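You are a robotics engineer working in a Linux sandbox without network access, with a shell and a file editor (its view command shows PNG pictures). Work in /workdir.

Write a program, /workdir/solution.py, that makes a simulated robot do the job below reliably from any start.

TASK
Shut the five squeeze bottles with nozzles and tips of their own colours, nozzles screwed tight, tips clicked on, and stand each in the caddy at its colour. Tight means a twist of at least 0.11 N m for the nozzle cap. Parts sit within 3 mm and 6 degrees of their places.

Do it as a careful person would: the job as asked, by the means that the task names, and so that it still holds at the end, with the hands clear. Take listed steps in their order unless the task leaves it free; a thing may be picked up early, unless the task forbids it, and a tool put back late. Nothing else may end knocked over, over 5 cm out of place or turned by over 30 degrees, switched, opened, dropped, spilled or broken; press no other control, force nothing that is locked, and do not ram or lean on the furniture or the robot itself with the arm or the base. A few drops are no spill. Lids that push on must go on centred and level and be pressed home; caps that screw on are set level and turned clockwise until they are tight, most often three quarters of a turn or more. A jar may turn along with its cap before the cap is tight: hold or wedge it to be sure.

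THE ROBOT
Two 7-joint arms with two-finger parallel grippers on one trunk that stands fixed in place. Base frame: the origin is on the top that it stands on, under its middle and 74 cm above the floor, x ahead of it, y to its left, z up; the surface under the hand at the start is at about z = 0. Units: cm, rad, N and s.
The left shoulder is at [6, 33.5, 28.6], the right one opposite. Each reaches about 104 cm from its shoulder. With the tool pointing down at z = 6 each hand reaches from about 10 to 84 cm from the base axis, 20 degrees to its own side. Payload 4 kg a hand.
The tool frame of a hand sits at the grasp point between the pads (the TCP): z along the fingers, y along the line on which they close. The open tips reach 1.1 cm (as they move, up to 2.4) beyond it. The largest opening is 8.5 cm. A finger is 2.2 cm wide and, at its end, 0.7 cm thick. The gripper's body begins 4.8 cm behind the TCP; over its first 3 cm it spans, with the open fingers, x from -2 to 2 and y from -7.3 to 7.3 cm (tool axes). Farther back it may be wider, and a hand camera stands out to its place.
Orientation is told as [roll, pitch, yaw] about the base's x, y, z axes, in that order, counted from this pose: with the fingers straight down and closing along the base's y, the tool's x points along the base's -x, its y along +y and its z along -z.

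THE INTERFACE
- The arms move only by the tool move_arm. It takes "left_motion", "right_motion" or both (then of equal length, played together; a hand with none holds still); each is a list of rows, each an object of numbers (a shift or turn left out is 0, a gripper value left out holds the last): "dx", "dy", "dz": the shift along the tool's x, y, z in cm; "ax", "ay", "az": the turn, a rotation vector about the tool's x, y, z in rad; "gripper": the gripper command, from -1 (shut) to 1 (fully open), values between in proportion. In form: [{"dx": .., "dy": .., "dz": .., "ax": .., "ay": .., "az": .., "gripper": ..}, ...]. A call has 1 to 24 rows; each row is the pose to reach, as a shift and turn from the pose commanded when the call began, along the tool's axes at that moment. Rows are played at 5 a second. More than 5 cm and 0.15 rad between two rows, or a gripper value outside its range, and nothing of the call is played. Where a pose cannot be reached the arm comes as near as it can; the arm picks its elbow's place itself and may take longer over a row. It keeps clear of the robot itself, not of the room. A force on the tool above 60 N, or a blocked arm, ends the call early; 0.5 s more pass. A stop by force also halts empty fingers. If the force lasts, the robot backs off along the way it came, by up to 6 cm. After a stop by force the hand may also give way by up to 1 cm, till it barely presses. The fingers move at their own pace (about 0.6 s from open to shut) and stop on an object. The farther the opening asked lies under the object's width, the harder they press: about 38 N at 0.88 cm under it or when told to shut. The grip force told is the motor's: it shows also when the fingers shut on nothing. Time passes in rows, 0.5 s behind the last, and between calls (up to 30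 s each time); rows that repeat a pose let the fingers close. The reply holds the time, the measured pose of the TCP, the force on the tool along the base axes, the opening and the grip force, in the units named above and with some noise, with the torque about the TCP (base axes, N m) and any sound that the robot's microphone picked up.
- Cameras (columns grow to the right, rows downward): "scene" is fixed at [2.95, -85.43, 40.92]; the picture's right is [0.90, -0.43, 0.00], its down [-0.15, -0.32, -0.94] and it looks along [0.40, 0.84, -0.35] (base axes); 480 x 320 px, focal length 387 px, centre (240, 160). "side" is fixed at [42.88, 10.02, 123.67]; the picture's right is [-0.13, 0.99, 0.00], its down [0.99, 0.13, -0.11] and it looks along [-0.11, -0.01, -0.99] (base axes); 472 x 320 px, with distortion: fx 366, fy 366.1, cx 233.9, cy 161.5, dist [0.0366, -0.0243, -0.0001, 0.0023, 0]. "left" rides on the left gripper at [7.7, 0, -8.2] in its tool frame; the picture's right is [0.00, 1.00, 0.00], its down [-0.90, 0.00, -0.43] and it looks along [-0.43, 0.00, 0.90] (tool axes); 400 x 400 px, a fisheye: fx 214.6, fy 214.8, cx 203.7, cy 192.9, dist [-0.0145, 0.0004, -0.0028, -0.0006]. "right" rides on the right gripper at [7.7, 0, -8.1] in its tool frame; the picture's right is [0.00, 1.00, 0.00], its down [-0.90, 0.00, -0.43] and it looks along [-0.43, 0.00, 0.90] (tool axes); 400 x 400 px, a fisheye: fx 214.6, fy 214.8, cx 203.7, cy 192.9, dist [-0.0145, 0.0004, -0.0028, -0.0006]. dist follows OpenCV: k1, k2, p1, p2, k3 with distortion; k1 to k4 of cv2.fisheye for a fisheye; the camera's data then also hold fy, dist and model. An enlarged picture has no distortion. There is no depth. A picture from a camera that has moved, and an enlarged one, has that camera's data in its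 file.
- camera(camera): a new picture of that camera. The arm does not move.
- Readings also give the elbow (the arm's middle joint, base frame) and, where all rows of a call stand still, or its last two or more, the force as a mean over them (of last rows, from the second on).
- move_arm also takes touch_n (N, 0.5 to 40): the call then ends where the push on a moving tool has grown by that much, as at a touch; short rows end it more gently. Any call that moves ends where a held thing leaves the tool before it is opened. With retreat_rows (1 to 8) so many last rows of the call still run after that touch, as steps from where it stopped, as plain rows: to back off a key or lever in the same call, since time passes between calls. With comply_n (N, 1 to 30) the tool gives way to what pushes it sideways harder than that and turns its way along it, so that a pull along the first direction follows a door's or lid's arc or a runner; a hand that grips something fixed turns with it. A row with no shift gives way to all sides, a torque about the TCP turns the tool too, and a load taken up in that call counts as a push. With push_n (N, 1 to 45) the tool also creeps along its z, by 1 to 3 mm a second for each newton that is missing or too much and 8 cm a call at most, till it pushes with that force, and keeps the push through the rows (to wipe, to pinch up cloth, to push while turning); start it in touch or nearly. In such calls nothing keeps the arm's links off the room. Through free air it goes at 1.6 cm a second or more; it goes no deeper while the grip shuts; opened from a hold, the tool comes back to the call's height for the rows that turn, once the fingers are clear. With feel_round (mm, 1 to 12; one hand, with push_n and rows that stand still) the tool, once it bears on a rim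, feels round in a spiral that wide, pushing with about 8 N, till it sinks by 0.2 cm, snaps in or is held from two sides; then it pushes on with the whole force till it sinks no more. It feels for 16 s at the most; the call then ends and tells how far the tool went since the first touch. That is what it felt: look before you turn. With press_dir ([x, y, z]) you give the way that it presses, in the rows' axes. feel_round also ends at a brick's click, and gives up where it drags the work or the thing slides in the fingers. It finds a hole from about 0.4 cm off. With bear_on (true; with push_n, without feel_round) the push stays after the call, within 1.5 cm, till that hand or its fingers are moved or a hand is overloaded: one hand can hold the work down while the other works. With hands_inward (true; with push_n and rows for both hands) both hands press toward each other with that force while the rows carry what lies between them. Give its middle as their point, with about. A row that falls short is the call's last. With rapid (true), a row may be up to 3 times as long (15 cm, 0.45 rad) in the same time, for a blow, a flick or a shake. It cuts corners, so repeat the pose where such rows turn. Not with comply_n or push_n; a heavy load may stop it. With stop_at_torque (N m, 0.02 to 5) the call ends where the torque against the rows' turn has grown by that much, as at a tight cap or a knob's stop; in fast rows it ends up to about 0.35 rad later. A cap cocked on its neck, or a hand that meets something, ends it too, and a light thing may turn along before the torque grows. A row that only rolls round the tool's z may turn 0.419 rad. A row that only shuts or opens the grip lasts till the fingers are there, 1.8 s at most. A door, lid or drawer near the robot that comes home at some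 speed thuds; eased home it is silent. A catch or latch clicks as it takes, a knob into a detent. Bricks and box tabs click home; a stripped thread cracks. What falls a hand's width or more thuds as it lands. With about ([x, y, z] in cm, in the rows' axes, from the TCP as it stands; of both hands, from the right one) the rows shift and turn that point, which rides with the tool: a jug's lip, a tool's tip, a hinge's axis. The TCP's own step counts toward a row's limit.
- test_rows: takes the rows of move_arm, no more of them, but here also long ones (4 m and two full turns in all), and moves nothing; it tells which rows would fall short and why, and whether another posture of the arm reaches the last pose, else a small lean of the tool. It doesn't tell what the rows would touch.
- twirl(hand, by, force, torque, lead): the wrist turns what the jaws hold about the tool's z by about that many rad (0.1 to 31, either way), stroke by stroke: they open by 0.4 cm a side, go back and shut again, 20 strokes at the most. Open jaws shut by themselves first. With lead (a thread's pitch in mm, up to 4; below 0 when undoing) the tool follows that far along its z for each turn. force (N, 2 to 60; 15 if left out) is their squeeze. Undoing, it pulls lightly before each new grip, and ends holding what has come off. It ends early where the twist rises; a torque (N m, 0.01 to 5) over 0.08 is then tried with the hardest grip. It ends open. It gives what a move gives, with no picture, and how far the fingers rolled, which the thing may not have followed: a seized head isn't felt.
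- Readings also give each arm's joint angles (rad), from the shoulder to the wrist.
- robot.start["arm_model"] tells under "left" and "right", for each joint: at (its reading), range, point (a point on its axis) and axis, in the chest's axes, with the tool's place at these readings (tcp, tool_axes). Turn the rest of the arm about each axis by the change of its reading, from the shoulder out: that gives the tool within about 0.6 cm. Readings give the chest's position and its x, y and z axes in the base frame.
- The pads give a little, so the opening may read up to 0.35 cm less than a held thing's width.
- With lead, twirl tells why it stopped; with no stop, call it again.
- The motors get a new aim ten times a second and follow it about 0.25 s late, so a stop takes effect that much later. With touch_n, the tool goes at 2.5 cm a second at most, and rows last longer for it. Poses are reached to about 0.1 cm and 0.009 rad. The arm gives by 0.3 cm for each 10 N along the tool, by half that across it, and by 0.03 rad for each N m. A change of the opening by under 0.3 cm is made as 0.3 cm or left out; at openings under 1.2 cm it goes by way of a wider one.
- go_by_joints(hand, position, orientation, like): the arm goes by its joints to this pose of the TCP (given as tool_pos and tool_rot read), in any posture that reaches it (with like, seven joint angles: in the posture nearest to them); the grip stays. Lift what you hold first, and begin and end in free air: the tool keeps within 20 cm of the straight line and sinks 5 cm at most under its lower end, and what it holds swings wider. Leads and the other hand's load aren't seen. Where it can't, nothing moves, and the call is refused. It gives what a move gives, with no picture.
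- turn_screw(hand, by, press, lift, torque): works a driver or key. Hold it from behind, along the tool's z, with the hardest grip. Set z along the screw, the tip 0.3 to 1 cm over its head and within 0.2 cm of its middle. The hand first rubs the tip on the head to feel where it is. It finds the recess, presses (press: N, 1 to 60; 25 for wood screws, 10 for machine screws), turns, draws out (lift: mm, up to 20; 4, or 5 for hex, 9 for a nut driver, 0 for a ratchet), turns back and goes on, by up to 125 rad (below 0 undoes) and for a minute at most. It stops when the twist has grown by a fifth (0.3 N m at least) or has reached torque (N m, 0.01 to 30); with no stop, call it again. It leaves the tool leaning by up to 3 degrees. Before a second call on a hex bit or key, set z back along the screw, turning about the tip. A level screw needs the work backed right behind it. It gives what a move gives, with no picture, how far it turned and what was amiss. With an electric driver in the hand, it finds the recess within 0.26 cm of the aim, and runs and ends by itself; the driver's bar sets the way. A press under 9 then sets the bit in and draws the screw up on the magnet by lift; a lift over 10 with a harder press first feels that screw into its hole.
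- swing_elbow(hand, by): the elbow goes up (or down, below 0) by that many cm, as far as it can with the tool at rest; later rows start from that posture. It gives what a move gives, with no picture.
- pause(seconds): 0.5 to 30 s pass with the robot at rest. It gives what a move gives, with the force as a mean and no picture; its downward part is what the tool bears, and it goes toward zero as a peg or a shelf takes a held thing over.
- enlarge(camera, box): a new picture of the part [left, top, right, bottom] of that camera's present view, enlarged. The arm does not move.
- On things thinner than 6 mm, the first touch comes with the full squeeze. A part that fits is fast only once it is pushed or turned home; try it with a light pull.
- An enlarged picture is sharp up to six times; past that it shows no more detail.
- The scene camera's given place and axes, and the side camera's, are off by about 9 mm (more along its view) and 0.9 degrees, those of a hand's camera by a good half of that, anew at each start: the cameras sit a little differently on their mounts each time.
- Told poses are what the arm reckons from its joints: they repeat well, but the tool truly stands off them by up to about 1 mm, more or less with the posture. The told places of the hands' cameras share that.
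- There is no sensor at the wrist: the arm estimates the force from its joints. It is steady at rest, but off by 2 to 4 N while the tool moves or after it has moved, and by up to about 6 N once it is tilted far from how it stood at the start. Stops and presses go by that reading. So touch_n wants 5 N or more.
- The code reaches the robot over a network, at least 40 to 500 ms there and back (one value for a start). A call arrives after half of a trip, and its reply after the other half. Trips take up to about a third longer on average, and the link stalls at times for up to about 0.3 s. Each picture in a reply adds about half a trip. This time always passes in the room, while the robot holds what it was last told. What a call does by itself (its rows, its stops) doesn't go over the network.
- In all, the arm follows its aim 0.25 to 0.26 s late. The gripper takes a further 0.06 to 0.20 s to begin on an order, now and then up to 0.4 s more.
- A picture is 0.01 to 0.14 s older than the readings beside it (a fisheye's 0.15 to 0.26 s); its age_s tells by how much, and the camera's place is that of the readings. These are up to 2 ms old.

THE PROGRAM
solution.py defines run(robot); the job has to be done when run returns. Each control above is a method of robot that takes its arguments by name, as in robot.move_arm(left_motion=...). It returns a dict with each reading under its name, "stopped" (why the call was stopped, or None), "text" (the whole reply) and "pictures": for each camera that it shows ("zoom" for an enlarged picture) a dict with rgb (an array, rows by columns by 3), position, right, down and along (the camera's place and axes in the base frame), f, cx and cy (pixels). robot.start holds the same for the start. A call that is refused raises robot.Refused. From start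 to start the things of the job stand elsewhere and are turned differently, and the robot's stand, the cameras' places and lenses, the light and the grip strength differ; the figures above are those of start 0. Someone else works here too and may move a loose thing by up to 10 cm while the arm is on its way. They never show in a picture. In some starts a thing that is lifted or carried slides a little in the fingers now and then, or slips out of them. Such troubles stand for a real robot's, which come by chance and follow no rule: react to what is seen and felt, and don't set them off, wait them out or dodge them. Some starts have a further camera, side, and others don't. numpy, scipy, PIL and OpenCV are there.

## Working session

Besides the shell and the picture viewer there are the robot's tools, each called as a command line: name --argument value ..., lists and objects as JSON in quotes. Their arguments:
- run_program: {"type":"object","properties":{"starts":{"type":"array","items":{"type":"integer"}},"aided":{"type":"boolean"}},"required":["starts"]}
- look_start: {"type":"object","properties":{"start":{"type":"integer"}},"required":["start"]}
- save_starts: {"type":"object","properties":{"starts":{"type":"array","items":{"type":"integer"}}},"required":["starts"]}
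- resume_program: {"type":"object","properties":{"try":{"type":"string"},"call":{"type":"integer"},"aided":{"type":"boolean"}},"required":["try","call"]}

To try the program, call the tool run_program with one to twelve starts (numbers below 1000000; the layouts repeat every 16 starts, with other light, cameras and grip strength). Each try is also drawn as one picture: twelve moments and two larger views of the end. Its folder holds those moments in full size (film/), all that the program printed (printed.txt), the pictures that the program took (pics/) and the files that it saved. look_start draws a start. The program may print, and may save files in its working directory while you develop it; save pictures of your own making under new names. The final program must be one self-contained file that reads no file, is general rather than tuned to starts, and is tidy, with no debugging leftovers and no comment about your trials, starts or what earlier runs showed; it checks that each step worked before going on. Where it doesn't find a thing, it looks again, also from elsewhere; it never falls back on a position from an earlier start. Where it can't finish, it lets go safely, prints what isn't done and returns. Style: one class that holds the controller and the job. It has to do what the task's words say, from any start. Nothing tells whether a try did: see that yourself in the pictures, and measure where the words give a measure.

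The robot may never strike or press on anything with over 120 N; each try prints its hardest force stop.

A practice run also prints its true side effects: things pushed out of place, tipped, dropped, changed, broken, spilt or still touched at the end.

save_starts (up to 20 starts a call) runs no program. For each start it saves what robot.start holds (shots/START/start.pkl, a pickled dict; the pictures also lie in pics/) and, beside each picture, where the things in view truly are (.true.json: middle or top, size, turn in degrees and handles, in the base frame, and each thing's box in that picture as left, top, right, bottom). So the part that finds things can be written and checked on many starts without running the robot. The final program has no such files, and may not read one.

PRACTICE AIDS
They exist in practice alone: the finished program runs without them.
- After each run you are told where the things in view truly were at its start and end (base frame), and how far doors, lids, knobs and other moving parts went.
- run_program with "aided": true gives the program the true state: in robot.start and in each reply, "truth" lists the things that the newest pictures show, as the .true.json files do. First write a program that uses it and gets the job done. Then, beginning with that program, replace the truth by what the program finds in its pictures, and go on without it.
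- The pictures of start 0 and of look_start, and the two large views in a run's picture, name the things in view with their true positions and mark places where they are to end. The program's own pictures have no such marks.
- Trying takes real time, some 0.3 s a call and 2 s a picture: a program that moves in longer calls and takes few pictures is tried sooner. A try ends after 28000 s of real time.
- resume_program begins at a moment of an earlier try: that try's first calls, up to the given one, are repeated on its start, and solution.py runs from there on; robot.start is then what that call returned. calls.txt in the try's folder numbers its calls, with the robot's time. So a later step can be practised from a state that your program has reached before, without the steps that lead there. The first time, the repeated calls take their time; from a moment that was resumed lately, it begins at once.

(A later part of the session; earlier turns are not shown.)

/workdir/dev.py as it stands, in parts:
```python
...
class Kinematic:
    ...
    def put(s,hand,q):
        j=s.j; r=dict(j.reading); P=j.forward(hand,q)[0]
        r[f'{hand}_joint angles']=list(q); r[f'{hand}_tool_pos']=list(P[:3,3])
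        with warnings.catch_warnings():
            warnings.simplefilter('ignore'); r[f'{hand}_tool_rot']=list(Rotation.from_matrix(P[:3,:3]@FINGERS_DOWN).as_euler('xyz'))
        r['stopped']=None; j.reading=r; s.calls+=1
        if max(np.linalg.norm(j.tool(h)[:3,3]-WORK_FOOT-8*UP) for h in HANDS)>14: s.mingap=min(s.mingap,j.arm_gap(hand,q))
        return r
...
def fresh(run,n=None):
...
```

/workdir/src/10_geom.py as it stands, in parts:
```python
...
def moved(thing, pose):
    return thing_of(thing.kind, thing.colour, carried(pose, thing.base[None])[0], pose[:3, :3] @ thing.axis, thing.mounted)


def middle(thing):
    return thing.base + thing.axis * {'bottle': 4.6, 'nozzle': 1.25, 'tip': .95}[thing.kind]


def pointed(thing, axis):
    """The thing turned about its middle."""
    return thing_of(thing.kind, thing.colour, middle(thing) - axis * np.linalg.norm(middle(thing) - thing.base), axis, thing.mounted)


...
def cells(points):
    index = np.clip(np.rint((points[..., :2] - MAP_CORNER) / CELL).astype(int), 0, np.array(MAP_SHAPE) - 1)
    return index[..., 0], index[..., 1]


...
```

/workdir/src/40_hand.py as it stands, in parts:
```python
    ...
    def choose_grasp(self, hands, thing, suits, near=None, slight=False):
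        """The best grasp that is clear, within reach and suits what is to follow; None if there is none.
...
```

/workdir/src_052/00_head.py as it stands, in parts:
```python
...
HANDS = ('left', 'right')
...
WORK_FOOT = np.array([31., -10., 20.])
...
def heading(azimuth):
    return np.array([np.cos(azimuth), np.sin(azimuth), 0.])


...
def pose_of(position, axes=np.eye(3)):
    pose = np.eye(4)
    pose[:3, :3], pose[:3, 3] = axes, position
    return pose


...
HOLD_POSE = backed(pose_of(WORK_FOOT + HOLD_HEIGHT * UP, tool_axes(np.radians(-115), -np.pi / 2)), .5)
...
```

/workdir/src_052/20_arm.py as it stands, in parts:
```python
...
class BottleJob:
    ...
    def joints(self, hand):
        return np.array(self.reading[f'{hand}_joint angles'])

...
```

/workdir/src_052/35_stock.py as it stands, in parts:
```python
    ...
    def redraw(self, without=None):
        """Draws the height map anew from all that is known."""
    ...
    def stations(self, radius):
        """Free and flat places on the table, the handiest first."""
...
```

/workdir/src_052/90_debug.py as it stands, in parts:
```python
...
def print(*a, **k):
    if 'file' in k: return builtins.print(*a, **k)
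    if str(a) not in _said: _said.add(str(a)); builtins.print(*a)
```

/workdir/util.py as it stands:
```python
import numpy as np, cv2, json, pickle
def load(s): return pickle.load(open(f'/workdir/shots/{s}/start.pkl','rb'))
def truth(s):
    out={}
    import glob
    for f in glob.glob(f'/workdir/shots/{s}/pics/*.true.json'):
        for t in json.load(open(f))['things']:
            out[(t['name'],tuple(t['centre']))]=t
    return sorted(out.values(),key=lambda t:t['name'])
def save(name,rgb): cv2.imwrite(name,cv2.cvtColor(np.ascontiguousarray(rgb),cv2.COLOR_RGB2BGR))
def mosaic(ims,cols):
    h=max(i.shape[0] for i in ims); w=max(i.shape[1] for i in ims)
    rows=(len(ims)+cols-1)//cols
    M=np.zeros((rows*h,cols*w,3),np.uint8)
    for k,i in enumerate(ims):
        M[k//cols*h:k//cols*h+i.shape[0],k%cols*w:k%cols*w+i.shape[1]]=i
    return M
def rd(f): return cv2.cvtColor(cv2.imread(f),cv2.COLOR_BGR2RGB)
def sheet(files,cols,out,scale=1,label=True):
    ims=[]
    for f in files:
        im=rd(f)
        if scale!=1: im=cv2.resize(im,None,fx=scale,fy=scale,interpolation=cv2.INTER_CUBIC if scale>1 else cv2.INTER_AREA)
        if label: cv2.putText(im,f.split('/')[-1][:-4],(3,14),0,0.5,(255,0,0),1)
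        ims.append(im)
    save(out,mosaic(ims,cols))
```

```bash
cd /workdir && cat src/00_head.py src/10_geom.py
```

```text
"""Shuts five squeeze bottles with their nozzles and tips and stands them in the caddy.

Lengths are in cm and poses are 4 x 4 matrices in the base frame.  A bottle, a nozzle
and a tip are solids of revolution, told by the middle of their lower end (``base``)
and the direction to their upper end (``axis``).
"""
import contextlib
import functools
import itertools
import warnings
from collections import deque
from types import SimpleNamespace as Record

import cv2
import numpy as np
from scipy.ndimage import map_coordinates
from scipy.optimize import least_squares
from scipy.spatial import cKDTree
from scipy.spatial.transform import Rotation

HANDS = ('left', 'right')
SIDE = {'left': 1, 'right': -1}
OTHER = {'left': 'right', 'right': 'left'}
UP = np.array([0., 0., 1.])
FINGERS_DOWN = np.diag([-1., 1., -1.])
CIRCLE = np.array([(np.cos(a), np.sin(a), 0.) for a in np.arange(72) * np.pi / 36])

# The arms
UPPER_ARM, FOREARM, WRIST_TO_TCP = 42.08, 31.44, 30.95
JOINT_SIGNS = {'left': np.array([-1, 1, 1, 1, 1, 1, 1]), 'right': np.array([1, 1, -1, 1, -1, 1, -1])}
SWINGS, BRANCHES = np.tile(np.linspace(-1.35, 1.35, 13), 2), np.repeat([1, -1], 13)
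LINK_RADIUS, LINK_MARGIN, PAD_MARGIN, BODY_MARGIN = 4.8, 5.6, .15, .7
FULL_OPENING = 8.5
MAST_BRACKET = (4., 0.), 4.1, 11.   # middle, radius and height of a plate that juts out of the robot's mast
REARMOST = -22.                     # detours keep the hands ahead of this x, since the room behind is never looked at
LENS = np.array([7.7, 0., -8.2])
LENS_SLANT = np.radians(25.5)

# Paint colours: the usual hue, and the least saturation by hue, both in plain and in burnt-out parts of a picture
COLOURS = {'pink': Record(hue=-20, plain={-52: .45, -42: .34, 4: .36}, burnt={-63: .18, 0: .22}),
           'yellow': Record(hue=63, plain={47: .45, 82: .45}, burnt={54: .5, 58: .4, 62: .3, 82: .3}),
           'orange': Record(hue=17, plain={7: .45, 23: .45, 26.5: .56, 28: .8}, burnt={7: .4, 29: .4, 33: .56, 40: .52, 53: .42}),
           'teal': Record(hue=180, plain={160: .36, 202: .36}, burnt={160: .22, 200: .22}),
           'purple': Record(hue=280, plain={244: .36, 250: .29, 308: .29}, burnt={250: .25, 297: .22})}

# Convex pieces of each kind of thing, as circles (height, radius) about its axis
SHAPES = {'bottle': [[(0, 1.9), (.15, 2.05), (8.3, 2.05), (9.25, 1.15)], [(9.2, 1.15), (9.47, 1.15)]],
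          'nozzle': [[(0, 1.36), (.08, 1.4), (1.5, 1.4), (1.62, 1.27)], [(1.6, .68), (2.72, .53)],
                     [(2.7, .29), (3.8, .29), (4, .17)]],
          'tip': [[(0, .58), (.07, .65), (1.68, .65), (1.83, .58), (1.9, .44)]]}
NECK = [(9.4, .95), (11, .95)]
LENGTH = {'bottle': 11., 'nozzle': 4., 'tip': 1.9}
RADIUS = {'bottle': 2.05, 'nozzle': 1.4, 'tip': .65}
PICTURE_AREA = {'bottle': (9, 70), 'nozzle': (3.3, 13), 'tip': (.9, 4.6)}
TIP_SEAM = 1.22

# What can sit on a bottle, with its height over the bottle's foot
LOOSE_NOZZLE, TIGHT_NOZZLE = ('nozzle', 10.25), ('nozzle', 9.65)
LOOSE_TIP, CLICKED_TIP = ('tip', 12.55), ('tip', 12.45)

# The furniture
CADDY_SIZE = np.array([29.2, 8., 4.2])
CADDY_FLOOR, HOLE_RADIUS, HOLE_PITCH, LABEL_TO_HOLE, HOLE_TO_MIDDLE = 1., 2.17, 5.5, 3.72, 1.1
LEAFLET_SIZE = (42., 19.3, 27.)
SILL_DEPTH, SILL_HEIGHT = 6., 14.5
BOARD_SIZE = np.array([24., 26.])
BOARD_HEIGHT, PEG_HEIGHT, PEG_PITCH = .9, 1.1, 5.05

# The left hand holds a bottle this high over its foot, and that foot at this place, for the right hand to work on
HOLD_HEIGHT = 4.8
WORK_FOOT = np.array([31., -10., 20.])

# Screwing a nozzle on: cm a turn, the least rad down the whole thread, rad a stroke, and the N m that end a stroke
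THREAD_PITCH, THREAD_ANGLE, STROKE, TIGHTENING_TORQUE = .3, 11.8, 4.7, .3

# What the left camera looks at in a survey (x, y), from which azimuth and how slanted; the right one mirrors it
SURVEY = [(54, 12, 180, 28), (59, 36, -175, 30), (40, 58, -150, 6), (14, 52, -85, -14),
          (22, 54, -115, 14), (18, 18, -50, 14), (28, 18, 170, 14)]

# The height map of the table top
CELL, MAP_CORNER, MAP_SHAPE = .2, np.array([-30., -105.]), (600, 1050)


def unit(v):
    return v / np.linalg.norm(v, axis=-1, keepdims=True)


def heading(azimuth):
    return np.array([np.cos(azimuth), np.sin(azimuth), 0.])


def azimuth_of(v):
    return np.arctan2(v[1], v[0])


def turn(rotvec):
    return Rotation.from_rotvec(rotvec).as_matrix()


def turns(axis, angles):
    """Rotation matrices about a coordinate axis, for an array of angles."""
    i, j = (axis + 1) % 3, (axis + 2) % 3
    out = np.zeros(np.shape(angles) + (3, 3))
    out[..., axis, axis] = 1
    out[..., i, i] = out[..., j, j] = np.cos(angles)
    out[..., j, i] = np.sin(angles)
    out[..., i, j] = -np.sin(angles)
    return out


def pose_of(position, axes=np.eye(3)):
    pose = np.eye(4)
    pose[:3, :3], pose[:3, 3] = axes, position
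    return pose


def camera_pose(picture):
    return pose_of(picture['position'], np.column_stack([picture['right'], picture['down'], picture['along']]))


def shifted(pose, by):
    return pose_of(pose[:3, 3] + by, pose[:3, :3])


def backed(pose, by):
    return shifted(pose, -by * pose[:3, 2])


def carried(poses, points):
    """Points given in the frame of one pose or of many, in the base frame."""
    return points @ np.swapaxes(poses[..., :3, :3], -1, -2) + poses[..., None, :3, 3]


def tool_axes(azimuth, tilt=0.):
    """Fingers down with the camera toward the azimuth; a tilt leans the hand to that side."""
    out = heading(azimuth)
    x, z = np.cos(tilt) * out - np.sin(tilt) * UP, -np.sin(tilt) * out - np.cos(tilt) * UP
    return np.column_stack([x, np.cross(z, x), z])


HOLD_POSE = backed(pose_of(WORK_FOOT + HOLD_HEIGHT * UP, tool_axes(np.radians(-115), -np.pi / 2)), .5)


def viewpoint(target, azimuth, slant, distance):
    """The tool pose whose camera looks at the target from that azimuth, slanted from above."""
    axes = tool_axes(azimuth, slant - LENS_SLANT)
    lens = target + distance * (np.sin(slant) * heading(azimuth) + np.cos(slant) * UP)
    return pose_of(lens - axes @ LENS, axes)


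def between(corners):
    """Joint angles in small steps along straight legs."""
    return np.concatenate([np.linspace(a, b, 3 + int(np.abs(b - a).max() / .15 + np.abs(b - a)[:6].max() / .1))
                           for a, b in zip(corners, corners[1:])])


def finger_reach(opening):
    """How far the fingers reach past the TCP."""
    return np.interp(opening, [1.3, 2.8, 4.2, 6, 8.5], [2.4, 2.35, 2.2, 1.88, 1.1])


@functools.lru_cache(256)
def hand_points(opening):
    """Points in the tool frame on the two pads, and on the rest of the hand."""
    def sheet(xs, corners, spacing):
        line = np.concatenate([np.linspace(a, b, 2 + int(np.linalg.norm(np.subtract(b, a)) / spacing))
                               for a, b in zip(corners, corners[1:])])
        return np.array([(x, side * y, z) for x in xs for y, z in line for side in (-1, 1)])

    def block(xs, y, z_low, z_high):
        return sheet(xs, [(0, z_low), (y, z_low), (y, z_high), (0, z_high)], 1.5)

    half, end = opening / 2, finger_reach(opening)
    pads = np.r_[sheet(np.linspace(-1.1, 1.1, 5), [(half, end), (half + .65, end)], .4),
                 sheet((-1.1, 0, 1.1), [(half, end - 3.7), (half, end), (half + .65, end), (half + .65, end - .6),
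                                        (half + 1.4, end - .7), (half + 1.4, end - 3.7)], .6)]
    rings = [(radius * np.cos(a), radius * np.sin(a), z) for a in np.arange(16) * np.pi / 8
             for radius, z in ((3.75, -9.5), (3.75, -11), (4.6, -13))]
    body = np.concatenate([
        sheet((-1.9, 0, 1.9), [(half + 1.4, end - 3.7), (half + 3.4, end - 5), (6.3 + .13 * opening, -7.2), (3.75, -10)], 1.3),
        sheet((-2, 0, 2), [(half, end - 4.5), (min(half, 1.5), -4.8), (0, -4.8)], 1.3), rings,
        block((6.7, 8.3, 10), 1.5, -12, -8.2), block((5, 6.6, 8.2), 4.6, -17, -13.6), block((-5.3, -3.8), 2.5, -12.6, -8.2)])
    return pads, body


def in_hand(points, opening):
    """Whether points in the tool frame lie within the fingers or the gripper's body."""
    x, y, z = np.abs(points[..., 0]), np.abs(points[..., 1]) - opening / 2, points[..., 2] - finger_reach(opening)
    return (((x < 1.2) & (y > 0) & (y < 1.5) & (z < .1) & (z > -4))
            | ((x < 2) & (y < 3.4) & (z < -3.7) & (z > -16) & ((y > 0) | (points[..., 2] < -4.8))))


def colour_cast(rgb):
    """A camera's gains for red, green and blue, from what is nearly grey in its picture."""
    pixels = rgb.reshape(-1, 3) + np.float32(1)
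    low, high = pixels.min(1), pixels.max(1)
    grey = np.r_[pixels[(low > 60) & (high < 245) & (low > .7 * high)], np.ones((1, 3))]
    return np.float32(np.median(grey / grey[:, 1:2], 0) / [1, 1, 1.02])


def paint_masks(rgb, cast):
    """For each colour, where the picture shows it."""
    smooth = cv2.GaussianBlur(rgb.astype(np.float32) / 255, (0, 0), .7)
    burnt = smooth.max(-1) > .97
    hue, saturation, value = cv2.split(cv2.cvtColor(np.where(burnt[..., None], smooth, smooth / cast), cv2.COLOR_RGB2HSV))

    def within(limits):
        return saturation > np.interp((hue - min(limits)) % 360 + min(limits), list(limits), list(limits.values()), right=2)

    return {colour: cv2.morphologyEx(np.uint8(np.where(burnt, within(paint.burnt), within(paint.plain)) & (value > .1)),
                                     cv2.MORPH_OPEN, np.ones((3, 3), np.uint8)) for colour, paint in COLOURS.items()}


def softened(errors):
    """Residuals for a least-squares fit in which outliers weigh little."""
    return np.sign(errors) * np.sqrt(np.log1p(errors ** 2))


def passing(point, origins, rays):
    """How near the rays pass the point."""
    return np.linalg.norm(np.cross(point - origins, rays), axis=-1)


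def meet(origin_a, ray_a, origin_b, ray_b):
    """Where two rays come nearest, and by how much they miss each other."""
    normal = np.cross(ray_a, ray_b)
    size = np.maximum(np.linalg.norm(normal, axis=-1, keepdims=True), 1e-6)
    gap = origin_b - origin_a
    far = np.sum(np.cross(gap, ray_b) * normal, -1, keepdims=True) / size ** 2
    miss = np.sum(gap * normal, -1, keepdims=True) / size
    return origin_a + far * ray_a + miss * normal / size / 2, miss[..., 0]


def ray_distance(origins, rays, base, axis, pieces):
    """By how much each ray passes the outline of a solid of revolution; below zero inside it."""
    cosine = rays @ axis
    sine = np.sqrt(np.maximum(1 - cosine ** 2, 1e-9))
    offset = origins - base
    offset = offset - np.sum(offset * rays, -1, keepdims=True) * rays
    along = offset @ axis / sine
    across = np.sqrt(np.maximum(np.sum(offset ** 2, -1) - along ** 2, 0))
    angle = np.radians(np.r_[-90, -87:-80:4, -76:-10:7, -8, -4, 0, 4, 8, 13:80:7, 83, 87, 90])
    rise, run = np.sin(angle), np.cos(angle)
    place = across[:, None] * run + along[:, None] * rise
    stretch = np.sqrt(run ** 2 + cosine[:, None] ** 2 * rise ** 2)
    climb = sine[:, None] * rise
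    return np.min([(place - np.max([h * climb + r * stretch for h, r in piece], 0)).max(1) for piece in pieces], 0)


def frame_about(axis):
    """Axes whose z is the given direction and whose y is level."""
    y = unit(np.cross(UP, axis)) if abs(axis[2]) < .9999 else np.array([0., 1., 0.])
    x = unit(np.cross(y, axis))
    return np.column_stack([x, np.cross(axis, x), axis])


def thing_of(kind, colour, base, axis, mounted=()):
    """A bottle, nozzle or tip; mounted lists the (kind, height) of what sits on a bottle."""
    return Record(kind=kind, colour=colour, base=np.array(base, float), axis=np.array(axis, float), mounted=list(mounted))


def moved(thing, pose):
    return thing_of(thing.kind, thing.colour, carried(pose, thing.base[None])[0], pose[:3, :3] @ thing.axis, thing.mounted)


def middle(thing):
    return thing.base + thing.axis * {'bottle': 4.6, 'nozzle': 1.25, 'tip': .95}[thing.kind]


def pointed(thing, axis):
    """The thing turned about its middle."""
    return thing_of(thing.kind, thing.colour, middle(thing) - axis * np.linalg.norm(middle(thing) - thing.base), axis, thing.mounted)


def levelled(thing):
    """The thing standing straight or lying flat, if it nearly does."""
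    if abs(thing.axis[2]) > .97:
        return pointed(thing, UP * np.sign(thing.axis[2]))
    if abs(thing.axis[2]) < {'bottle': .1, 'nozzle': .15, 'tip': .3}[thing.kind]:
        return pointed(thing, heading(azimuth_of(thing.axis)))
    return thing


def look_alikes(thing):
    """The ways of lying that are easily taken for each other: end for end, or a nozzle tipped onto its spout."""
    if stands(thing) or thing.kind == 'tip':
        return [thing]
    flat = heading(azimuth_of(thing.axis))
    if thing.kind == 'nozzle':
        return [pointed(thing, axis) for axis in (flat, unit(flat - .49 * UP), -flat)]
    return [thing, pointed(thing, -thing.axis)]


def between_pads(held, play=0.):
    """A thing in the tool frame as the shut pads settle it: flat against them, and in their middle but for their play."""
    flat = pointed(held, unit(held.axis * ([1, 0, 1] if abs(held.axis[1]) < .8 else [0, 1, 0])))
    aside = middle(held)[1]
    return moved(flat, pose_of([0, np.clip(aside, -play, play) - aside, 0]))


def taken_apart(bottle):
    """The bottle without its topmost part, and that part."""
    *rest, (kind, height) = bottle.mounted
    return [thing_of('bottle', bottle.colour, bottle.base, bottle.axis, rest),
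            thing_of(kind, bottle.colour, bottle.base + height * bottle.axis, bottle.axis)]


def stands(thing):
    return abs(thing.axis[2]) > .8


def key_of(thing):
    return thing.kind, thing.colour


def painted_pieces(thing):
    return [[(h + height, r) for h, r in piece] for kind, height in [(thing.kind, 0)] + thing.mounted for piece in SHAPES[kind]]


def surface(thing, spacing):
    """Points that cover the thing's skin."""
    rings = []
    for piece in painted_pieces(thing) + [NECK] * (thing.kind == 'bottle'):
        corners = np.array([(piece[0][0], 0), *piece, (piece[-1][0], 0)])
        for a, b in zip(corners, corners[1:]):
            for height, radius in np.linspace(a, b, 1 + int(np.linalg.norm(b - a) / spacing), endpoint=False):
                angles = np.linspace(0, 2 * np.pi, 4 + int(6.3 * radius / spacing), endpoint=False)
                rings.append(np.c_[radius * np.cos(angles), radius * np.sin(angles), np.full(len(angles), height)])
    return carried(pose_of(thing.base, frame_about(thing.axis)), np.concatenate(rings))


def lowest(thing):
    """The height of the thing's lowest point."""
    return thing.base[2] + min(h * thing.axis[2] - r * np.hypot(*thing.axis[:2]) for piece in painted_pieces(thing) for h, r in piece)


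def off_axis(point, thing):
    """Where a point lies along the thing's axis, and its offset from that axis."""
    along = (point - thing.base) @ thing.axis
    return along, point - thing.base - along * thing.axis


def anyhow(hand, held):
    """Accepts any grasp."""
    return True


def angle_between(a, b):
    return np.arccos(np.clip(a @ b, -1, 1))


def turn_between(a, b):
    """The least turn that takes one direction into another."""
    return turn(unit(np.cross(a, b) + 1e-12) * angle_between(a, b))


def cells(points):
    index = np.clip(np.rint((points[..., :2] - MAP_CORNER) / CELL).astype(int), 0, np.array(MAP_SHAPE) - 1)
    return index[..., 0], index[..., 1]


def map_points():
    return MAP_CORNER + CELL * np.stack(np.indices(MAP_SHAPE), -1)


def swollen(heights, margin):
    """A height map grown by a margin, to all sides and upward."""
    sizes = {tuple(1 + 2 * np.ceil(margin / CELL * heading(a)[:2] - .3).astype(int)) for a in (.26, .79, 1.31)}
    return margin + np.max([cv2.dilate(heights, np.ones(size, np.uint8)) for size in sizes], 0)


def room_beside(walls):
    """How far each cell of the map lies from the walls; below zero within them."""
    outside, inside = (cv2.distanceTransform(np.uint8(mask), cv2.DIST_L2, 5) for mask in (~walls, walls))
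    return CELL * (outside - inside)


def pillar(centre, radius, height):
    return np.float32(np.where(np.linalg.norm(map_points() - centre[:2], axis=-1) < radius, height, -10))
```

```bash
cd /workdir && cat src/90_debug.py | head -120; sed -n 200,300p runs/055_start1/log.txt | cut -c1-220
```

```text
# ---- development only
import pickle, time, traceback, os
np.set_printoptions(precision=2, suppress=True, linewidth=220)
LOG = open('log.txt', 'w', buffering=1)
def log(*a): print(*a, file=LOG)
MAX_SETBACKS = 12
STATE = Record(quiet=False, setbacks=0, calls=0, truth={}, views=0, depth=0)
def show(t):
    return f'{t.kind[0]}:{t.colour} {t.base} {t.axis} {[h for _, h in t.mounted] or ""}' if t else 'None'
def truth_error(t):
    name = {'bottle': 'squeeze bottle', 'nozzle': 'nozzle cap', 'tip': 'tip cap'}[t.kind]
    c = t.base + t.axis * LENGTH[t.kind] / 2
    tt = [u for u in STATE.truth if u['name'] == name]
    if not tt: return ''
    u = min(tt, key=lambda u: np.linalg.norm(c - u['centre']))
    return f' err {c - u["centre"]} tilt {u["tilt"]}'
def brief(v):
    if isinstance(v, Record) and hasattr(v, 'kind'): return show(v) + truth_error(v)
    if isinstance(v, Record) and hasattr(v, 'rgb'): return f'v{getattr(v, "number", "")}'
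    if isinstance(v, Record): return '{' + ' '.join(f'{k}={brief(x)}' for k, x in vars(v).items() if k not in ('poses', 'origins', 'rays', 'pixel', 'from_left')) + '}'
    if isinstance(v, np.ndarray) and v.shape == (4, 4): return f'<{v[:3, 3]} x{v[:3, 0]} z{v[:3, 2]}>'
    if isinstance(v, np.ndarray) and v.size > 12: return 'array'
    if isinstance(v, (list, tuple)): return '[' + ', '.join(brief(x) for x in v) + ']'
    if isinstance(v, (float, np.floating)): return f'{v:.2f}'
    if callable(v): return ''
    return str(v)
def wrap(name, args=True, result=True):
    f = getattr(BottleJob, name)
    def g(self, *a, **k):
        head = f'{self.reading["clock"]:.0f}s #{STATE.calls} ' + ' ' * STATE.depth + name
        if args: log(head, brief(a)[1:-1][:args if args > 1 else 200])
        STATE.depth += 1
        try: r = f(self, *a, **k)
        finally: STATE.depth -= 1
        if result and r is not None or result == 2: log(head, '->', brief(r))
        return r
    setattr(BottleJob, name, g)
for n in 'first_look survey search rearrange put_down hold_up_lying hold_up_standing mount screw_on set_aside press_tip stand_in_caddy take_stock empty_hands recover finish release'.split(): wrap(n, 60, False)
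for n in 'make_way choose_grasp examine fit_to_both feel close_on sight_hole find_caddy'.split(): wrap(n, False, 2)
wrap('travel', 80, False)
_call = BottleJob.call
def call(self, control, **k):
    STATE.calls += 1
    try: r = _call(self, control, **k)
    except Setback as e:
        log(f'#{STATE.calls} refused' if isinstance(e, NoWay) else f'#{STATE.calls} !! {e}'); raise
    if r.get('truth'): STATE.truth = r['truth']
    if k.get('right_motion') and set(k['right_motion'][0]) == {'az', 'dz'}:
        log(f'#{STATE.calls} turn', self.last_moment, r['left_moment'][2], r['right_moment'][2], '%.2f' % self.twist(), r['right_tool_rot'][2], r['right_tool_pos'], (r['stopped'] or '')[:18])
    self.last_moment = self.reading['left_moment'][2]
    if r.get('heard') or control == 'twirl' or 'push_n' in k or (r.get('stopped') and 'touch_n' not in k):
        log(f'{r["clock"]:.0f}s #{STATE.calls} ** {control}', k.get('push_n', ''), r.get('heard'), r.get('stopped'), r.get('fingers rolled', ''), r['right_tool_pos'], r['right_force'], r['right_moment'])
    return r
BottleJob.call = call
os.makedirs('views', exist_ok=True)
_way = BottleJob.way
def way(self, hand, goal, gap):
    t = time.process_time(); r = _way(self, hand, goal, gap)
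    if not r or len(r) > 2: log(f'#{STATE.calls} way {hand} gap {gap:.1f} corners {r and len(r)} cpu {time.process_time() - t:.0f}', self.joints(hand), goal, self.joints(OTHER[hand]))
    return r
BottleJob.way = way
def keep(name):
    f = getattr(BottleJob, name)
    def g(self, *a):
        v = f(self, *a); STATE.views += 1; v.number = STATE.views
        d = {k: x for k, x in vars(v).items() if k not in ('rgb', 'masks')}
        d['png'] = cv2.imencode('.png', v.rgb)[1]; d['truth'] = STATE.truth; d['lens'] = self.lens_error
        d['held'] = {h: self.held[h] and self.load(h) for h in HANDS}; d['things'] = self.things; d['caddy'] = self.caddy
        pickle.dump(d, open(f'views/{v.number}.pkl', 'wb'))
        return v
    setattr(BottleJob, name, g)
keep('wide_view'); keep('close_view')
_fit = BottleJob.track
def fit(self, things, *a, **k):
    r = _fit(self, things, *a, **k)
    if not STATE.quiet: log(f'      fit v{STATE.views} share {r[1]:.2f}', *[f'{t.kind[0]} moved {middle(t) - middle(o)} {np.degrees(angle_between(t.axis, o.axis)):.1f}deg' for t, o in zip(r[0], things)])
    return r
BottleJob.track = fit
_examine = BottleJob.examine
def examine(self, *a):
    STATE.quiet = True
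    try: return _examine(self, *a)
    finally: STATE.quiet = False
BottleJob.examine = examine
_update = BottleJob.update
def update(self, views):
    before = {k: t for k, t in self.things.items() if k not in self.lost}
    _update(self, views)
    for k, t in self.things.items():
        if k in self.lost: log('    lost', k)
        elif before.get(k) is not t: log('    found', show(t))
BottleJob.update = update
_advance = BottleJob.advance
def advance(self, colour):
    pickle.dump({k: v for k, v in vars(self).items() if k not in ('robot', 'heights', 'swollen', 'reading')}, open(f'views/state{STATE.calls}.pkl', 'wb'))
    try: _advance(self, colour)
    except Setback as e:
        log('!! SETBACK', e); STATE.setbacks += 1
        if STATE.setbacks > MAX_SETBACKS: raise RuntimeError('too many setbacks')
        raise
BottleJob.advance = advance
def run(robot):
    job = BottleJob(robot)
    pickle.dump(robot.start, open('views/start.pkl', 'wb'))
    t = time.process_time()
    try: MAIN(job)
    except Exception as e: log(traceback.format_exc()); print('EXC', repr(e))
    print(f'clock {job.reading["clock"]:.0f} calls {STATE.calls} cpu {time.process_time() - t:.0f}')
MAIN = BottleJob.run
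import builtins
_said = set()
def print(*a, **k):
    if 'file' in k: return builtins.print(*a, **k)
    if str(a) not in _said: _said.add(str(a)); builtins.print(*a)
610s #374   rearrange [left], [bottle, yellow], 
610s #374    choose_grasp -> None
610s #374    choose_grasp -> None
610s #374    choose_grasp -> None
610s #374    choose_grasp -> None
610s #374    choose_grasp -> None
610s #374    choose_grasp -> None
610s #374    choose_grasp -> None
610s #374    choose_grasp -> None
610s #374    tow [bottle, yellow]
610s #374     choose_grasp -> {hand=left pose=<[15.96 32.81  3.35] x[-0.52 -0.16  0.84] z[-0.57 -0.67 -0.48]> width=1.90 cost=2.83 opening=3.50}
614s #375     travel left, [<[22.79 40.79  9.15] x[-0.52 -0.16  0.84] z[-0.57 -0.67 -0.48]>, <[18.81 
623s #381     examine -> b:yellow [ 7.15 24.59  2.05] [0.75 0.66 0.  ]  err [ 0.17  0.03 -0.05] tilt 90
627s #384     examine -> b:yellow [ 7.16 24.6   2.05] [0.75 0.66 0.  ]  err [ 0.18  0.04 -0.05] tilt 90
627s #384     choose_grasp -> {hand=left pose=<[15.82 32.71  3.35] x[-0.52 -0.16  0.84] z[-0.56 -0.67 -0.48]> width=1.90 cost=2.55 opening=3.50}
627s #384     take {hand=left pose=<[15.82 32.71  3.35] x[-0.52 -0.16  0.84] z[-0.56 -0.67 -0.48]> width=1.90 cost=2.55 opening=3.50}, [bottle, yellow]
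629s #385      feel -> 0.14
633s #386      close_on -> True
627s #384     take -> None
634s #387     feel -> 0.07
638s #388     release left, 9
610s #374    tow -> True
641s #390  choose_grasp -> {hand=right pose=<[26.89  7.98  2.55] x[0.1 1.  0. ] z[ 0.  0. -1.]> width=2.80 cost=0.53 opening=4.40}
641s #390  choose_grasp -> {hand=right pose=<[ 18.5  -32.66   2.67] x[ 0.13 -0.7  -0.71] z[-0.13  0.7  -0.71]> width=1.30 cost=2.89 opening=2.90}
641s #390  hold_up_lying yellow
641s #390   choose_grasp -> None
641s #390   rearrange [left], [bottle, yellow], 
641s #390    choose_grasp -> {hand=right pose=<[18.11 30.85  2.46] x[0.75 0.66 0.  ] z[ 0.  0. -1.]> width=4.10 cost=0.81 opening=5.70}
643s #391    travel right, [<[18.11 30.85 14.46] x[0.75 0.66 0.  ] z[ 0.  0. -1.]>, <[18.11 30.85  7
643s #391     make_way -> True
661s #399    examine -> b:yellow [12.6  26.13  2.05] [0.76 0.65 0.  ]  err [-0.14 -0.07 -0.05] tilt 90
665s #402    examine -> b:yellow [12.64 26.13  2.05] [0.76 0.66 0.  ]  err [-0.11 -0.07 -0.05] tilt 90
665s #402    choose_grasp -> {hand=right pose=<[17.91 30.7   2.46] x[0.76 0.66 0.  ] z[ 0.  0. -1.]> width=4.10 cost=0.43 opening=5.70}
665s #402    take {hand=right pose=<[17.91 30.7   2.46] x[0.76 0.66 0.  ] z[ 0.  0. -1.]> width=4.10 cost=0.43 opening=5.70}, [bottle, yellow]
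667s #403     feel -> 0.05
670s #404     close_on -> True
665s #402    take -> None
      fit v57 share 0.82 b moved [ 0.09 -0.04 -0.06] 0.5deg
675s #408    put_down right, False, 
675s #408     choose_grasp -> None
675s #408     choose_grasp -> None
675s #408     choose_grasp -> None
675s #408     choose_grasp -> None
675s #408     choose_grasp -> None
675s #408     choose_grasp -> None
675s #408     choose_grasp -> None
675s #408     choose_grasp -> None
675s #408     choose_grasp -> None
675s #408     choose_grasp -> None
675s #408     choose_grasp -> None
675s #408     choose_grasp -> None
675s #408     choose_grasp -> None
675s #408     choose_grasp -> None
675s #408     choose_grasp -> None
675s #408     choose_grasp -> None
675s #408     choose_grasp -> None
675s #408     choose_grasp -> None
675s #408     travel right, [<[15.89 19.85  8.48] x[ 0.38 -0.92 -0.01] z[-0.    0.01 -1.  ]>, <[15.89
#408 way right gap -inf corners 4 cpu 0 [ 1.35  1.04 -0.08  0.95  0.07  1.16 -0.7 ] [ 1.34  0.76 -0.08  1.49  0.06  0.89 -2.61] [ 0.78 -0.36  0.91  2.11  1.45  0.81 -1.21]
675s #408      make_way -> True
#411 way right gap 3.0 corners 3 cpu 0 [ 1.35  1.04 -0.08  0.95  0.07  1.16 -0.7 ] [ 1.34  0.76 -0.08  1.49  0.06  0.89 -2.61] [ 0.58 -0.35  1.48  1.94 -0.78  0.67  1.73]
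#414 refused
      fit v58 share 0.83 b moved [-0.05  0.04  0.01] 0.5deg
710s #419     travel right, [<[15.9  19.82  8.53] x[ 0.38 -0.92 -0.  ] z[-0.  0. -1.]>, <[15.9  19.82
711s #420     feel -> 0.06
714s #421     feel -> 1.12
718s #422     release right, 9
721s #424  choose_grasp -> {hand=right pose=<[26.9   8.03  2.55] x[-0.1 -1.   0. ] z[ 0.  0. -1.]> width=2.80 cost=0.10 opening=4.40}
721s #424  choose_grasp -> {hand=right pose=<[ 18.5  -32.66   2.67] x[ 0.13 -0.7  -0.71] z[-0.13  0.7  -0.71]> width=1.30 cost=3.06 opening=2.90}
721s #424  hold_up_lying yellow
721s #424   choose_grasp -> None
721s #424   rearrange [left], [bottle, yellow], 
721s #424    choose_grasp -> {hand=right pose=<[15.95 19.89  2.46] x[ 0.38 -0.92  0.  ] z[ 0.  0. -1.]> width=4.10 cost=0.78 opening=5.70}
723s #425    travel right, [<[15.95 19.89 14.46] x[ 0.38 -0.92  0.  ] z[ 0.  0. -1.]>, <[15.95 19.89
726s #428    examine -> b:yellow [13.23 26.28  2.05] [ 0.38 -0.92  0.  ]  err [-0.16 -0.2  -0.05] tilt 90
729s #431    examine -> b:yellow [13.24 26.27  2.05] [ 0.38 -0.92  0.  ]  err [-0.15 -0.21 -0.05] tilt 90
729s #431    choose_grasp -> {hand=right pose=<[15.91 19.83  2.46] x[ 0.38 -0.92  0.  ] z[ 0.  0. -1.]> width=4.10 cost=0.81 opening=5.70}
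729s #431    take {hand=right pose=<[15.91 19.83  2.46] x[ 0.38 -0.92  0.  ] z[ 0.  0. -1.]> width=4.10 cost=0.81 opening=5.70}, [bottle, yellow]
731s #432     feel -> 0.09
735s #433     close_on -> True
729s #431    take -> None
      fit v61 share 0.81 b moved [-0.03 -0.01 -0.04] 0.2deg
739s #437    put_down right, False, 
739s #437     choose_grasp -> None
739s #437     choose_grasp -> None
739s #437     choose_grasp -> None
739s #437     choose_grasp -> None
739s #437     choose_grasp -> None
739s #437     choose_grasp -> None
739s #437     choose_grasp -> None
739s #437     choose_grasp -> None
739s #437     choose_grasp -> None
739s #437     choose_grasp -> None
739s #437     choose_grasp -> None
739s #437     choose_grasp -> None
739s #437     choose_grasp -> None
739s #437     choose_grasp -> None
739s #437     choose_grasp -> None
739s #437     choose_grasp -> None
739s #437     choose_grasp -> None
739s #437     choose_grasp -> None
```

```bash
cd /workdir && cat dry.py; cat t87.py; cat t83.py; ls runs/055_start1 | head -30
```

```text
"""Dry run of the job with perception stubbed: python dry.py RUN [seed]"""
from dev import *
import os, collections
class Dry(BottleJob):
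    def close_view(s,*a): return None
    def wide_view(s,*a): return None
    def examine(s,thing,views): return thing
    def check_load(s,hand): pass
    def fit_to_both(s,things,*a): return things
    def sight_hole(s,*a): return True
    def sits_on(s,*a): return False
    def take_stock(s,place): s.look_around(s.caddy.pose[:3,3]+4*UP,25,44)
    def update(s,views): pass
    def look_at_work(s):
        b=s.load('left')
        return s.load('right') if s.held['right'] else b.mounted and taken_apart(b)[1]
    def close_on(s,hand,*w): s.grip(hand,min(w)); return True
    def feel(s,hand,pose,step=.3):
        s.move(hand,pose,3); s.snapped=s.held['left'] is None and s.opening(hand)<.1; return 0
    def screw_on(s):
        s.grasp_top(True,True); s.grip('right',4.6); s.go('right',backed(s.tool('right'),13)); s.held['left'].mounted=[TIGHT_NOZZLE]
    def press_tip(s,colour):
        key='bottle',colour
        f=lambda hand,held: held.axis[2]<-.99
        if not s.approach(HANDS,key,f): return s.rearrange(HANDS,key,f)
        s.things[key].mounted[-1]=CLICKED_TIP
    def rearrange(s,hands,key,suits):
        s.notes.append(f'R:{key[0][0]}-{key[1]}')
        if os.environ.get('V'): print('rearrange',key,s.things[key].base,s.things[key].axis,'at work',s.at_work,flush=True)
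        return super().rearrange(hands,key,suits)
    def relocate(s,key,h):
        r=super().relocate(key,h)
        if r and s.notes[-1]!=f'R:{key[0][0]}-{key[1]}': s.notes.append(f'UNBLOCK:{key[0][0]}-{key[1]}')
        return r
    def order(s):
        r=super().order(); s.notes.append('/'.join(c[:2] for c in r)); return r
    def make_way(s,*a):
        r=super().make_way(*a); s.count['park' if r else 'NOPARK']+=1; return r
    def way(s,hand,goal,gap):
        t=time.process_time(); r=super().way(hand,goal,gap); s.count['NOWAY' if not r else 'via' if len(r)>2 else 'direct']+=1
        if not r and os.environ.get('V'): print([[(round(s.headroom(s.outside(hand,q)[0],1.2,.1),1),round(s.headroom(s.outside(hand,q)[1],6,5.1),1)) for q in s.raised(hand,e,gap)] for e in (s.joints(hand),goal)],'noway',hand,gap,s.joints(hand),goal,s.tool(hand)[:3,3],s.forward(hand,goal)[0][:3,3],s.tool(OTHER[hand])[:3,3])
        return r
def scatter(j,seed):
    rng=np.random.default_rng(seed); old=j.things; j.things={}; j.lost=set(); j.redraw()
    for kind in SHAPES:
        for colour in COLOURS:
            for _ in range(9999):
                lo,hi=((3,3),(43,70)) if kind=='bottle' else ((10,-60),(60,22))
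                p=np.r_[rng.uniform(lo,hi),0]; up=rng.random()<(.65 if kind=='bottle' else .05)
                axis=(UP if kind=='bottle' or rng.random()<.5 else -UP) if up else heading(rng.uniform(0,7))
                if kind=='nozzle' and not up and rng.random()<.15: axis=unit(axis-.49*UP)
                t=thing_of(kind,colour,p,axis); P=surface(t,.3); H=np.maximum(j.heights,j.stand)
                near=H[cells((P[::3,None]+(1.2 if kind=='bottle' else .7)*CIRCLE[::9]).reshape(-1,3))]; under=H[cells(P)]
                if near.max()<1 and np.ptp(under)==0:
                    t.base[2]+=under[0]-lowest(t); j.things[kind,colour]=t; j.redraw(); break
def dry(run,seed=None):
    j=fresh(run); j.__class__=Dry; j.notes=[]; j.count=collections.Counter(); t=time.process_time()
    if seed is not None: scatter(j,seed)
    for h in HANDS: j.robot.put(h,j.joints(h))
    j.first_look=lambda: None
    import io; out=io.StringIO()
    with contextlib.redirect_stdout(sys.stdout if os.environ.get('V') else out): j.run()
    lines=collections.Counter(out.getvalue().splitlines())
    print(run,seed,'cpu %.0f gap %.1f'%(time.process_time()-t,j.robot.mingap),dict(j.count),' '.join(j.notes[:12]),'|','; '.join(f'{k} x{n}' if n>1 else k for k,n in lines.items())[:500].replace('all five bottles are shut and stand in the caddy','OK'),flush=True)
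    return j
RUNS=[r for r in sorted(os.listdir('runs')) if os.path.exists(f'runs/{r}/room.pkl') and glob.glob(f'runs/{r}/views/state*')]
if __name__=='__main__':
    for a in sys.argv[1:]:
        if a.startswith('s'): dry([r for r in RUNS if r<'033'][int(a[1:])%len([r for r in RUNS if r<'033'])],int(a[1:]))
        else: dry([r for r in RUNS if r.endswith('start'+a)][-1])
from dry import *
import builtins
log=lambda *a: builtins.print(*a); show=lambda t: (t.base,t.axis); wrap=lambda *a: None
exec(open('p_tow.py').read())
Dry.search=lambda s,key: s.lost.discard(key) or s.redraw()
for a in sys.argv[1:]:
    run=[r for r in RUNS if r.endswith('start'+a)][-1]
    j=fresh(run); j.__class__=Dry; j.notes=['x']; j.count=collections.Counter(); j.first_look=lambda: None
    for h in HANDS: j.robot.put(h,j.joints(h))
    print('==',run); MAIN(j)
"""Dry jobs from the stuck cases: python t83.py FILE PART PARTS"""
from t72 import *
import t80
def setup2(run,t):
    j=setup(run,t)
    for kind,_ in t.mounted: del j.things[kind,'purple']
    j.redraw(); return j
_tow=Dry.tow
def tow(s,key):
    a=middle(s.things[key]); r=_tow(s,key); s.notes.append(f'TOW {r} {np.round(middle(s.things[key])-a,1)[:2]}'); return r
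Dry.tow=tow
cases=pickle.load(open(sys.argv[1],'rb'))[int(sys.argv[2])::int(sys.argv[3])]
for run,t,w in cases:
    j=setup2(run,t); out=io.StringIO(); t0=time.process_time()
    with contextlib.redirect_stdout(sys.stdout if os.environ.get('V') else out):
        with contextlib.suppress(KeyboardInterrupt): j.finish('purple')
    print(run,w,middle(t)[:2],t.axis[:2],len(t.mounted),'OK' if j.in_caddy('purple') else 'FAIL','cpu %.0f'%(time.process_time()-t0),dict(collections.Counter(out.getvalue().splitlines())),[n for n in j.notes if n[0]!='R'][:4],flush=True)
calls.txt
film
film.png
log.txt
pics
printed.txt
solution.py
views
```

```bash
cd /workdir && cat dev.py | head -90; ls runs/055_start1/views | grep state | sort -V | tr '\n' ' '
```

```text
import glob,pickle,time,sys
from util import save,mosaic
exec(''.join(open(f).read() for f in sorted(glob.glob('/workdir/src/[0-8]*.py'))))
np.set_printoptions(precision=2,suppress=True,linewidth=220)
class Fake:
    Refused=KeyError
def data(f):
    D=pickle.load(open(f,'rb')); r=Fake(); r.start=D['start']; j=BottleJob(r)
    return j,[Record(**v) for v in D['wide']],[(t,[Record(**v) for v in vs]) for t,vs in D['close']],D['truth']
FILES=sorted(glob.glob('/workdir/runs/01[56]_*/data.pkl'))
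def overlay(j,v,things,size=400,width=.25):
    im=v.rgb.copy(); k=size/len(im); im=cv2.resize(im,(size,size),interpolation=cv2.INTER_AREA if k<1 else cv2.INTER_CUBIC)
    if not hasattr(v,'hands'): v.hands=[]
    def dots(P,c):
        for p in ((j.project(v,P)+.5)*k).astype(int):
            if (p>=0).all() and (p<size).all(): im[p[1],p[0]]=c
    for col in {t.colour for t in things}:
        th=[t for t in things if t.colour==col]
        L,n=j.edges(v,th,width); dots(L[:,:3]+10*L[:,3:6],(0,255,0)); dots(j.silhouette(v,th)[0],(255,0,0))
    return im
import util
def view(run,n):
    d=pickle.load(open(f'/workdir/runs/{run}/views/{n}.pkl','rb')); d['rgb']=cv2.imdecode(d.pop('png'),1); d.pop('hsv',0); return Record(**d)
def job_of(run):
    r=Fake(); r.start=pickle.load(open(f'/workdir/runs/{run}/views/start.pkl','rb')); return BottleJob(r)
def look(run,cached=True):
    import os
    j=job_of(run); V=[view(run,n) for n in range(1,15)]; j.survey=lambda: V
    f=f'/workdir/runs/{run}/cal.pkl'
    if cached and os.path.exists(f):
        j.lens_error,P=pickle.load(open(f,'rb')); j.calibrate=lambda v: P
    else:
        P=j.calibrate(V); pickle.dump((j.lens_error,P),open(f,'wb')); j.calibrate=lambda v: P
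    j.first_look(); return j,V
def ortho(j,W):
    O=np.array([np.stack([j.from_above(v,v.rgb[...,k].astype('f4'),.9) for k in range(3)],-1) for v in W]); O[O.max(-1)<60]=np.nan
    with warnings.catch_warnings():
        warnings.simplefilter('ignore'); O=np.nan_to_num(np.nanmedian(O,0)).astype('u1')
    for lv,col in ((.5,(255,0,0)),(1.45,(0,0,255))):
        cv2.drawContours(O,cv2.findContours(np.uint8(j.furniture>lv),cv2.RETR_LIST,cv2.CHAIN_APPROX_NONE)[0],-1,col,1)
    return O[130:540,130:930]
NAME={'bottle': 'squeeze bottle', 'nozzle': 'nozzle cap', 'tip': 'tip cap'}
def state(run,n):
    j=job_of(run); vars(j).update(pickle.load(open(f'/workdir/runs/{run}/views/state{n}.pkl','rb'))); j.failures={h:[] for h in HANDS}; j.redraw(); return j
class Kinematic:
    """A robot that only moves."""
    class Refused(Exception): pass
    def __init__(s,j): s.j=j; s.calls=0; s.mingap=9
    def put(s,hand,q):
        j=s.j; r=dict(j.reading); P=j.forward(hand,q)[0]
        r[f'{hand}_joint angles']=list(q); r[f'{hand}_tool_pos']=list(P[:3,3])
        with warnings.catch_warnings():
            warnings.simplefilter('ignore'); r[f'{hand}_tool_rot']=list(Rotation.from_matrix(P[:3,:3]@FINGERS_DOWN).as_euler('xyz'))
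        r['stopped']=None; j.reading=r; s.calls+=1
        if max(np.linalg.norm(j.tool(h)[:3,3]-WORK_FOOT-8*UP) for h in HANDS)>14: s.mingap=min(s.mingap,j.arm_gap(hand,q))
        return r
    def go_by_joints(s,hand,position,orientation,like):
        s.mingap=min(s.mingap,s.j.arm_gap(hand,between([s.j.joints(hand),np.array(like)])))
        return s.put(hand,np.array(like))
    def move_arm(s,**k):
        j=s.j; hand='left' if 'left_motion' in k else 'right'; P0=j.tool(hand); r=j.reading
        for row in k[f'{hand}_motion']:
            if 'gripper' in row: r=dict(j.reading); r[f'{hand}_gripper_width']=(row['gripper']+1)*4.25; r['stopped']=None; j.reading=r; continue
            P=P0@pose_of([row.get(a,0) for a in ('dx','dy','dz')],turn([row.get(a,0) for a in ('ax','ay','az')]))
            o=j.inverse(hand,P[None])[0]; r=s.put(hand,o[np.argmin(np.abs(o-j.joints(hand)).sum(1))])
        return r
def fresh(run,n=None):
    import os
    ns=sorted(int(f[5:-4]) for f in os.listdir(f'/workdir/runs/{run}/views') if f.startswith('state'))
    j=state(run,ns[0] if n is None else max(k for k in ns if k<=n))
    if os.path.exists(f'/workdir/runs/{run}/room.pkl'):
        j.furniture=np.maximum(np.where((j.furniture==np.float32(.9))|(j.furniture==2),j.furniture,0),pickle.load(open(f'/workdir/runs/{run}/room.pkl','rb')))
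    j.stand=job_of(run).stand; j.redraw(); j.robot=Kinematic(j); j.random=np.random.default_rng(0)
    for h in HANDS:
        if j.held[h]: j.reading=dict(j.reading); j.reading[f'{h}_gripper_width']=j.grip_width[h]
    return j
state359.pkl state390.pkl state424.pkl state446.pkl state469.pkl state491.pkl state513.pkl state535.pkl state557.pkl state581.pkl state604.pkl state639.pkl state696.pkl state727.pkl state753.pkl state768.pkl 
```

```bash
cd /workdir && export OMP_NUM_THREADS=1 OPENBLAS_NUM_THREADS=1 && cat > t89.py <<'E'
from dry import *
j=fresh('055_start1',424); j.__class__=Dry; j.notes=['x']; j.count=collections.Counter()
for h in HANDS: j.robot.put(h,j.joints(h))
key='bottle','yellow'
def by_waist(hand, held):
    bottle = moved(held, HOLD_POSE)
    return bottle.axis[2] > .995 and np.linalg.norm(bottle.base - WORK_FOOT) < .5
t=j.things[key]
print(t.base,t.axis)
j.redraw(without=key); st=j.stations(7); print(st)
for p in st:
    row=[]
    for az in np.arange(16)*np.pi/8:
        b=pointed(t,heading(az)); b=moved(b,pose_of((p-middle(b))*[1,1,0]))
        g=j.choose_grasp(['left'],b,by_waist)
        row.append('%.1f'%g.cost if g else '-')
    print(p,row)
j.redraw()
im=np.uint8(np.clip(np.maximum(j.heights,j.stand),0,6)*40)[100:500,250:950]
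im=cv2.cvtColor(im,cv2.COLOR_GRAY2BGR)
for p in st:
    c=cells(p); cv2.circle(im,(int(c[1])-250,int(c[0])-100),35,(0,0,255),1)
cv2.imwrite('v/a.png',cv2.resize(im,None,fx=1.5,fy=1.5))
E
python t89.py
```

```text
[13.27 26.33  2.05] [ 0.38 -0.92  0.  ]
[array([16., 10.,  0.]), array([20., 17.,  0.]), array([15., 22.,  0.]), array([ 15., -22.,   0.]), array([15., 46.,  0.]), array([17., 39.,  0.])]
[16. 10.  0.] ['-', '-', '-', '-', '-', '-', '-', '-', '-', '-', '-', '-', '-', '-', '-', '-']
[20. 17.  0.] ['-', '-', '-', '-', '-', '-', '-', '-', '-', '-', '-', '-', '-', '-', '-', '-']
[15. 22.  0.] ['-', '-', '-', '-', '-', '-', '-', '-', '-', '-', '-', '-', '-', '-', '-', '-']
[ 15. -22.   0.] ['1.6', '1.7', '1.8', '2.5', '-', '0.8', '0.9', '0.9', '0.9', '-', '-', '-', '-', '1.3', '1.4', '1.5']
[15. 46.  0.] ['-', '-', '-', '-', '-', '-', '-', '-', '-', '-', '-', '-', '-', '-', '-', '-']
[17. 39.  0.] ['-', '-', '-', '-', '-', '-', '-', '-', '-', '-', '-', '-', '-', '-', '-', '-']
```

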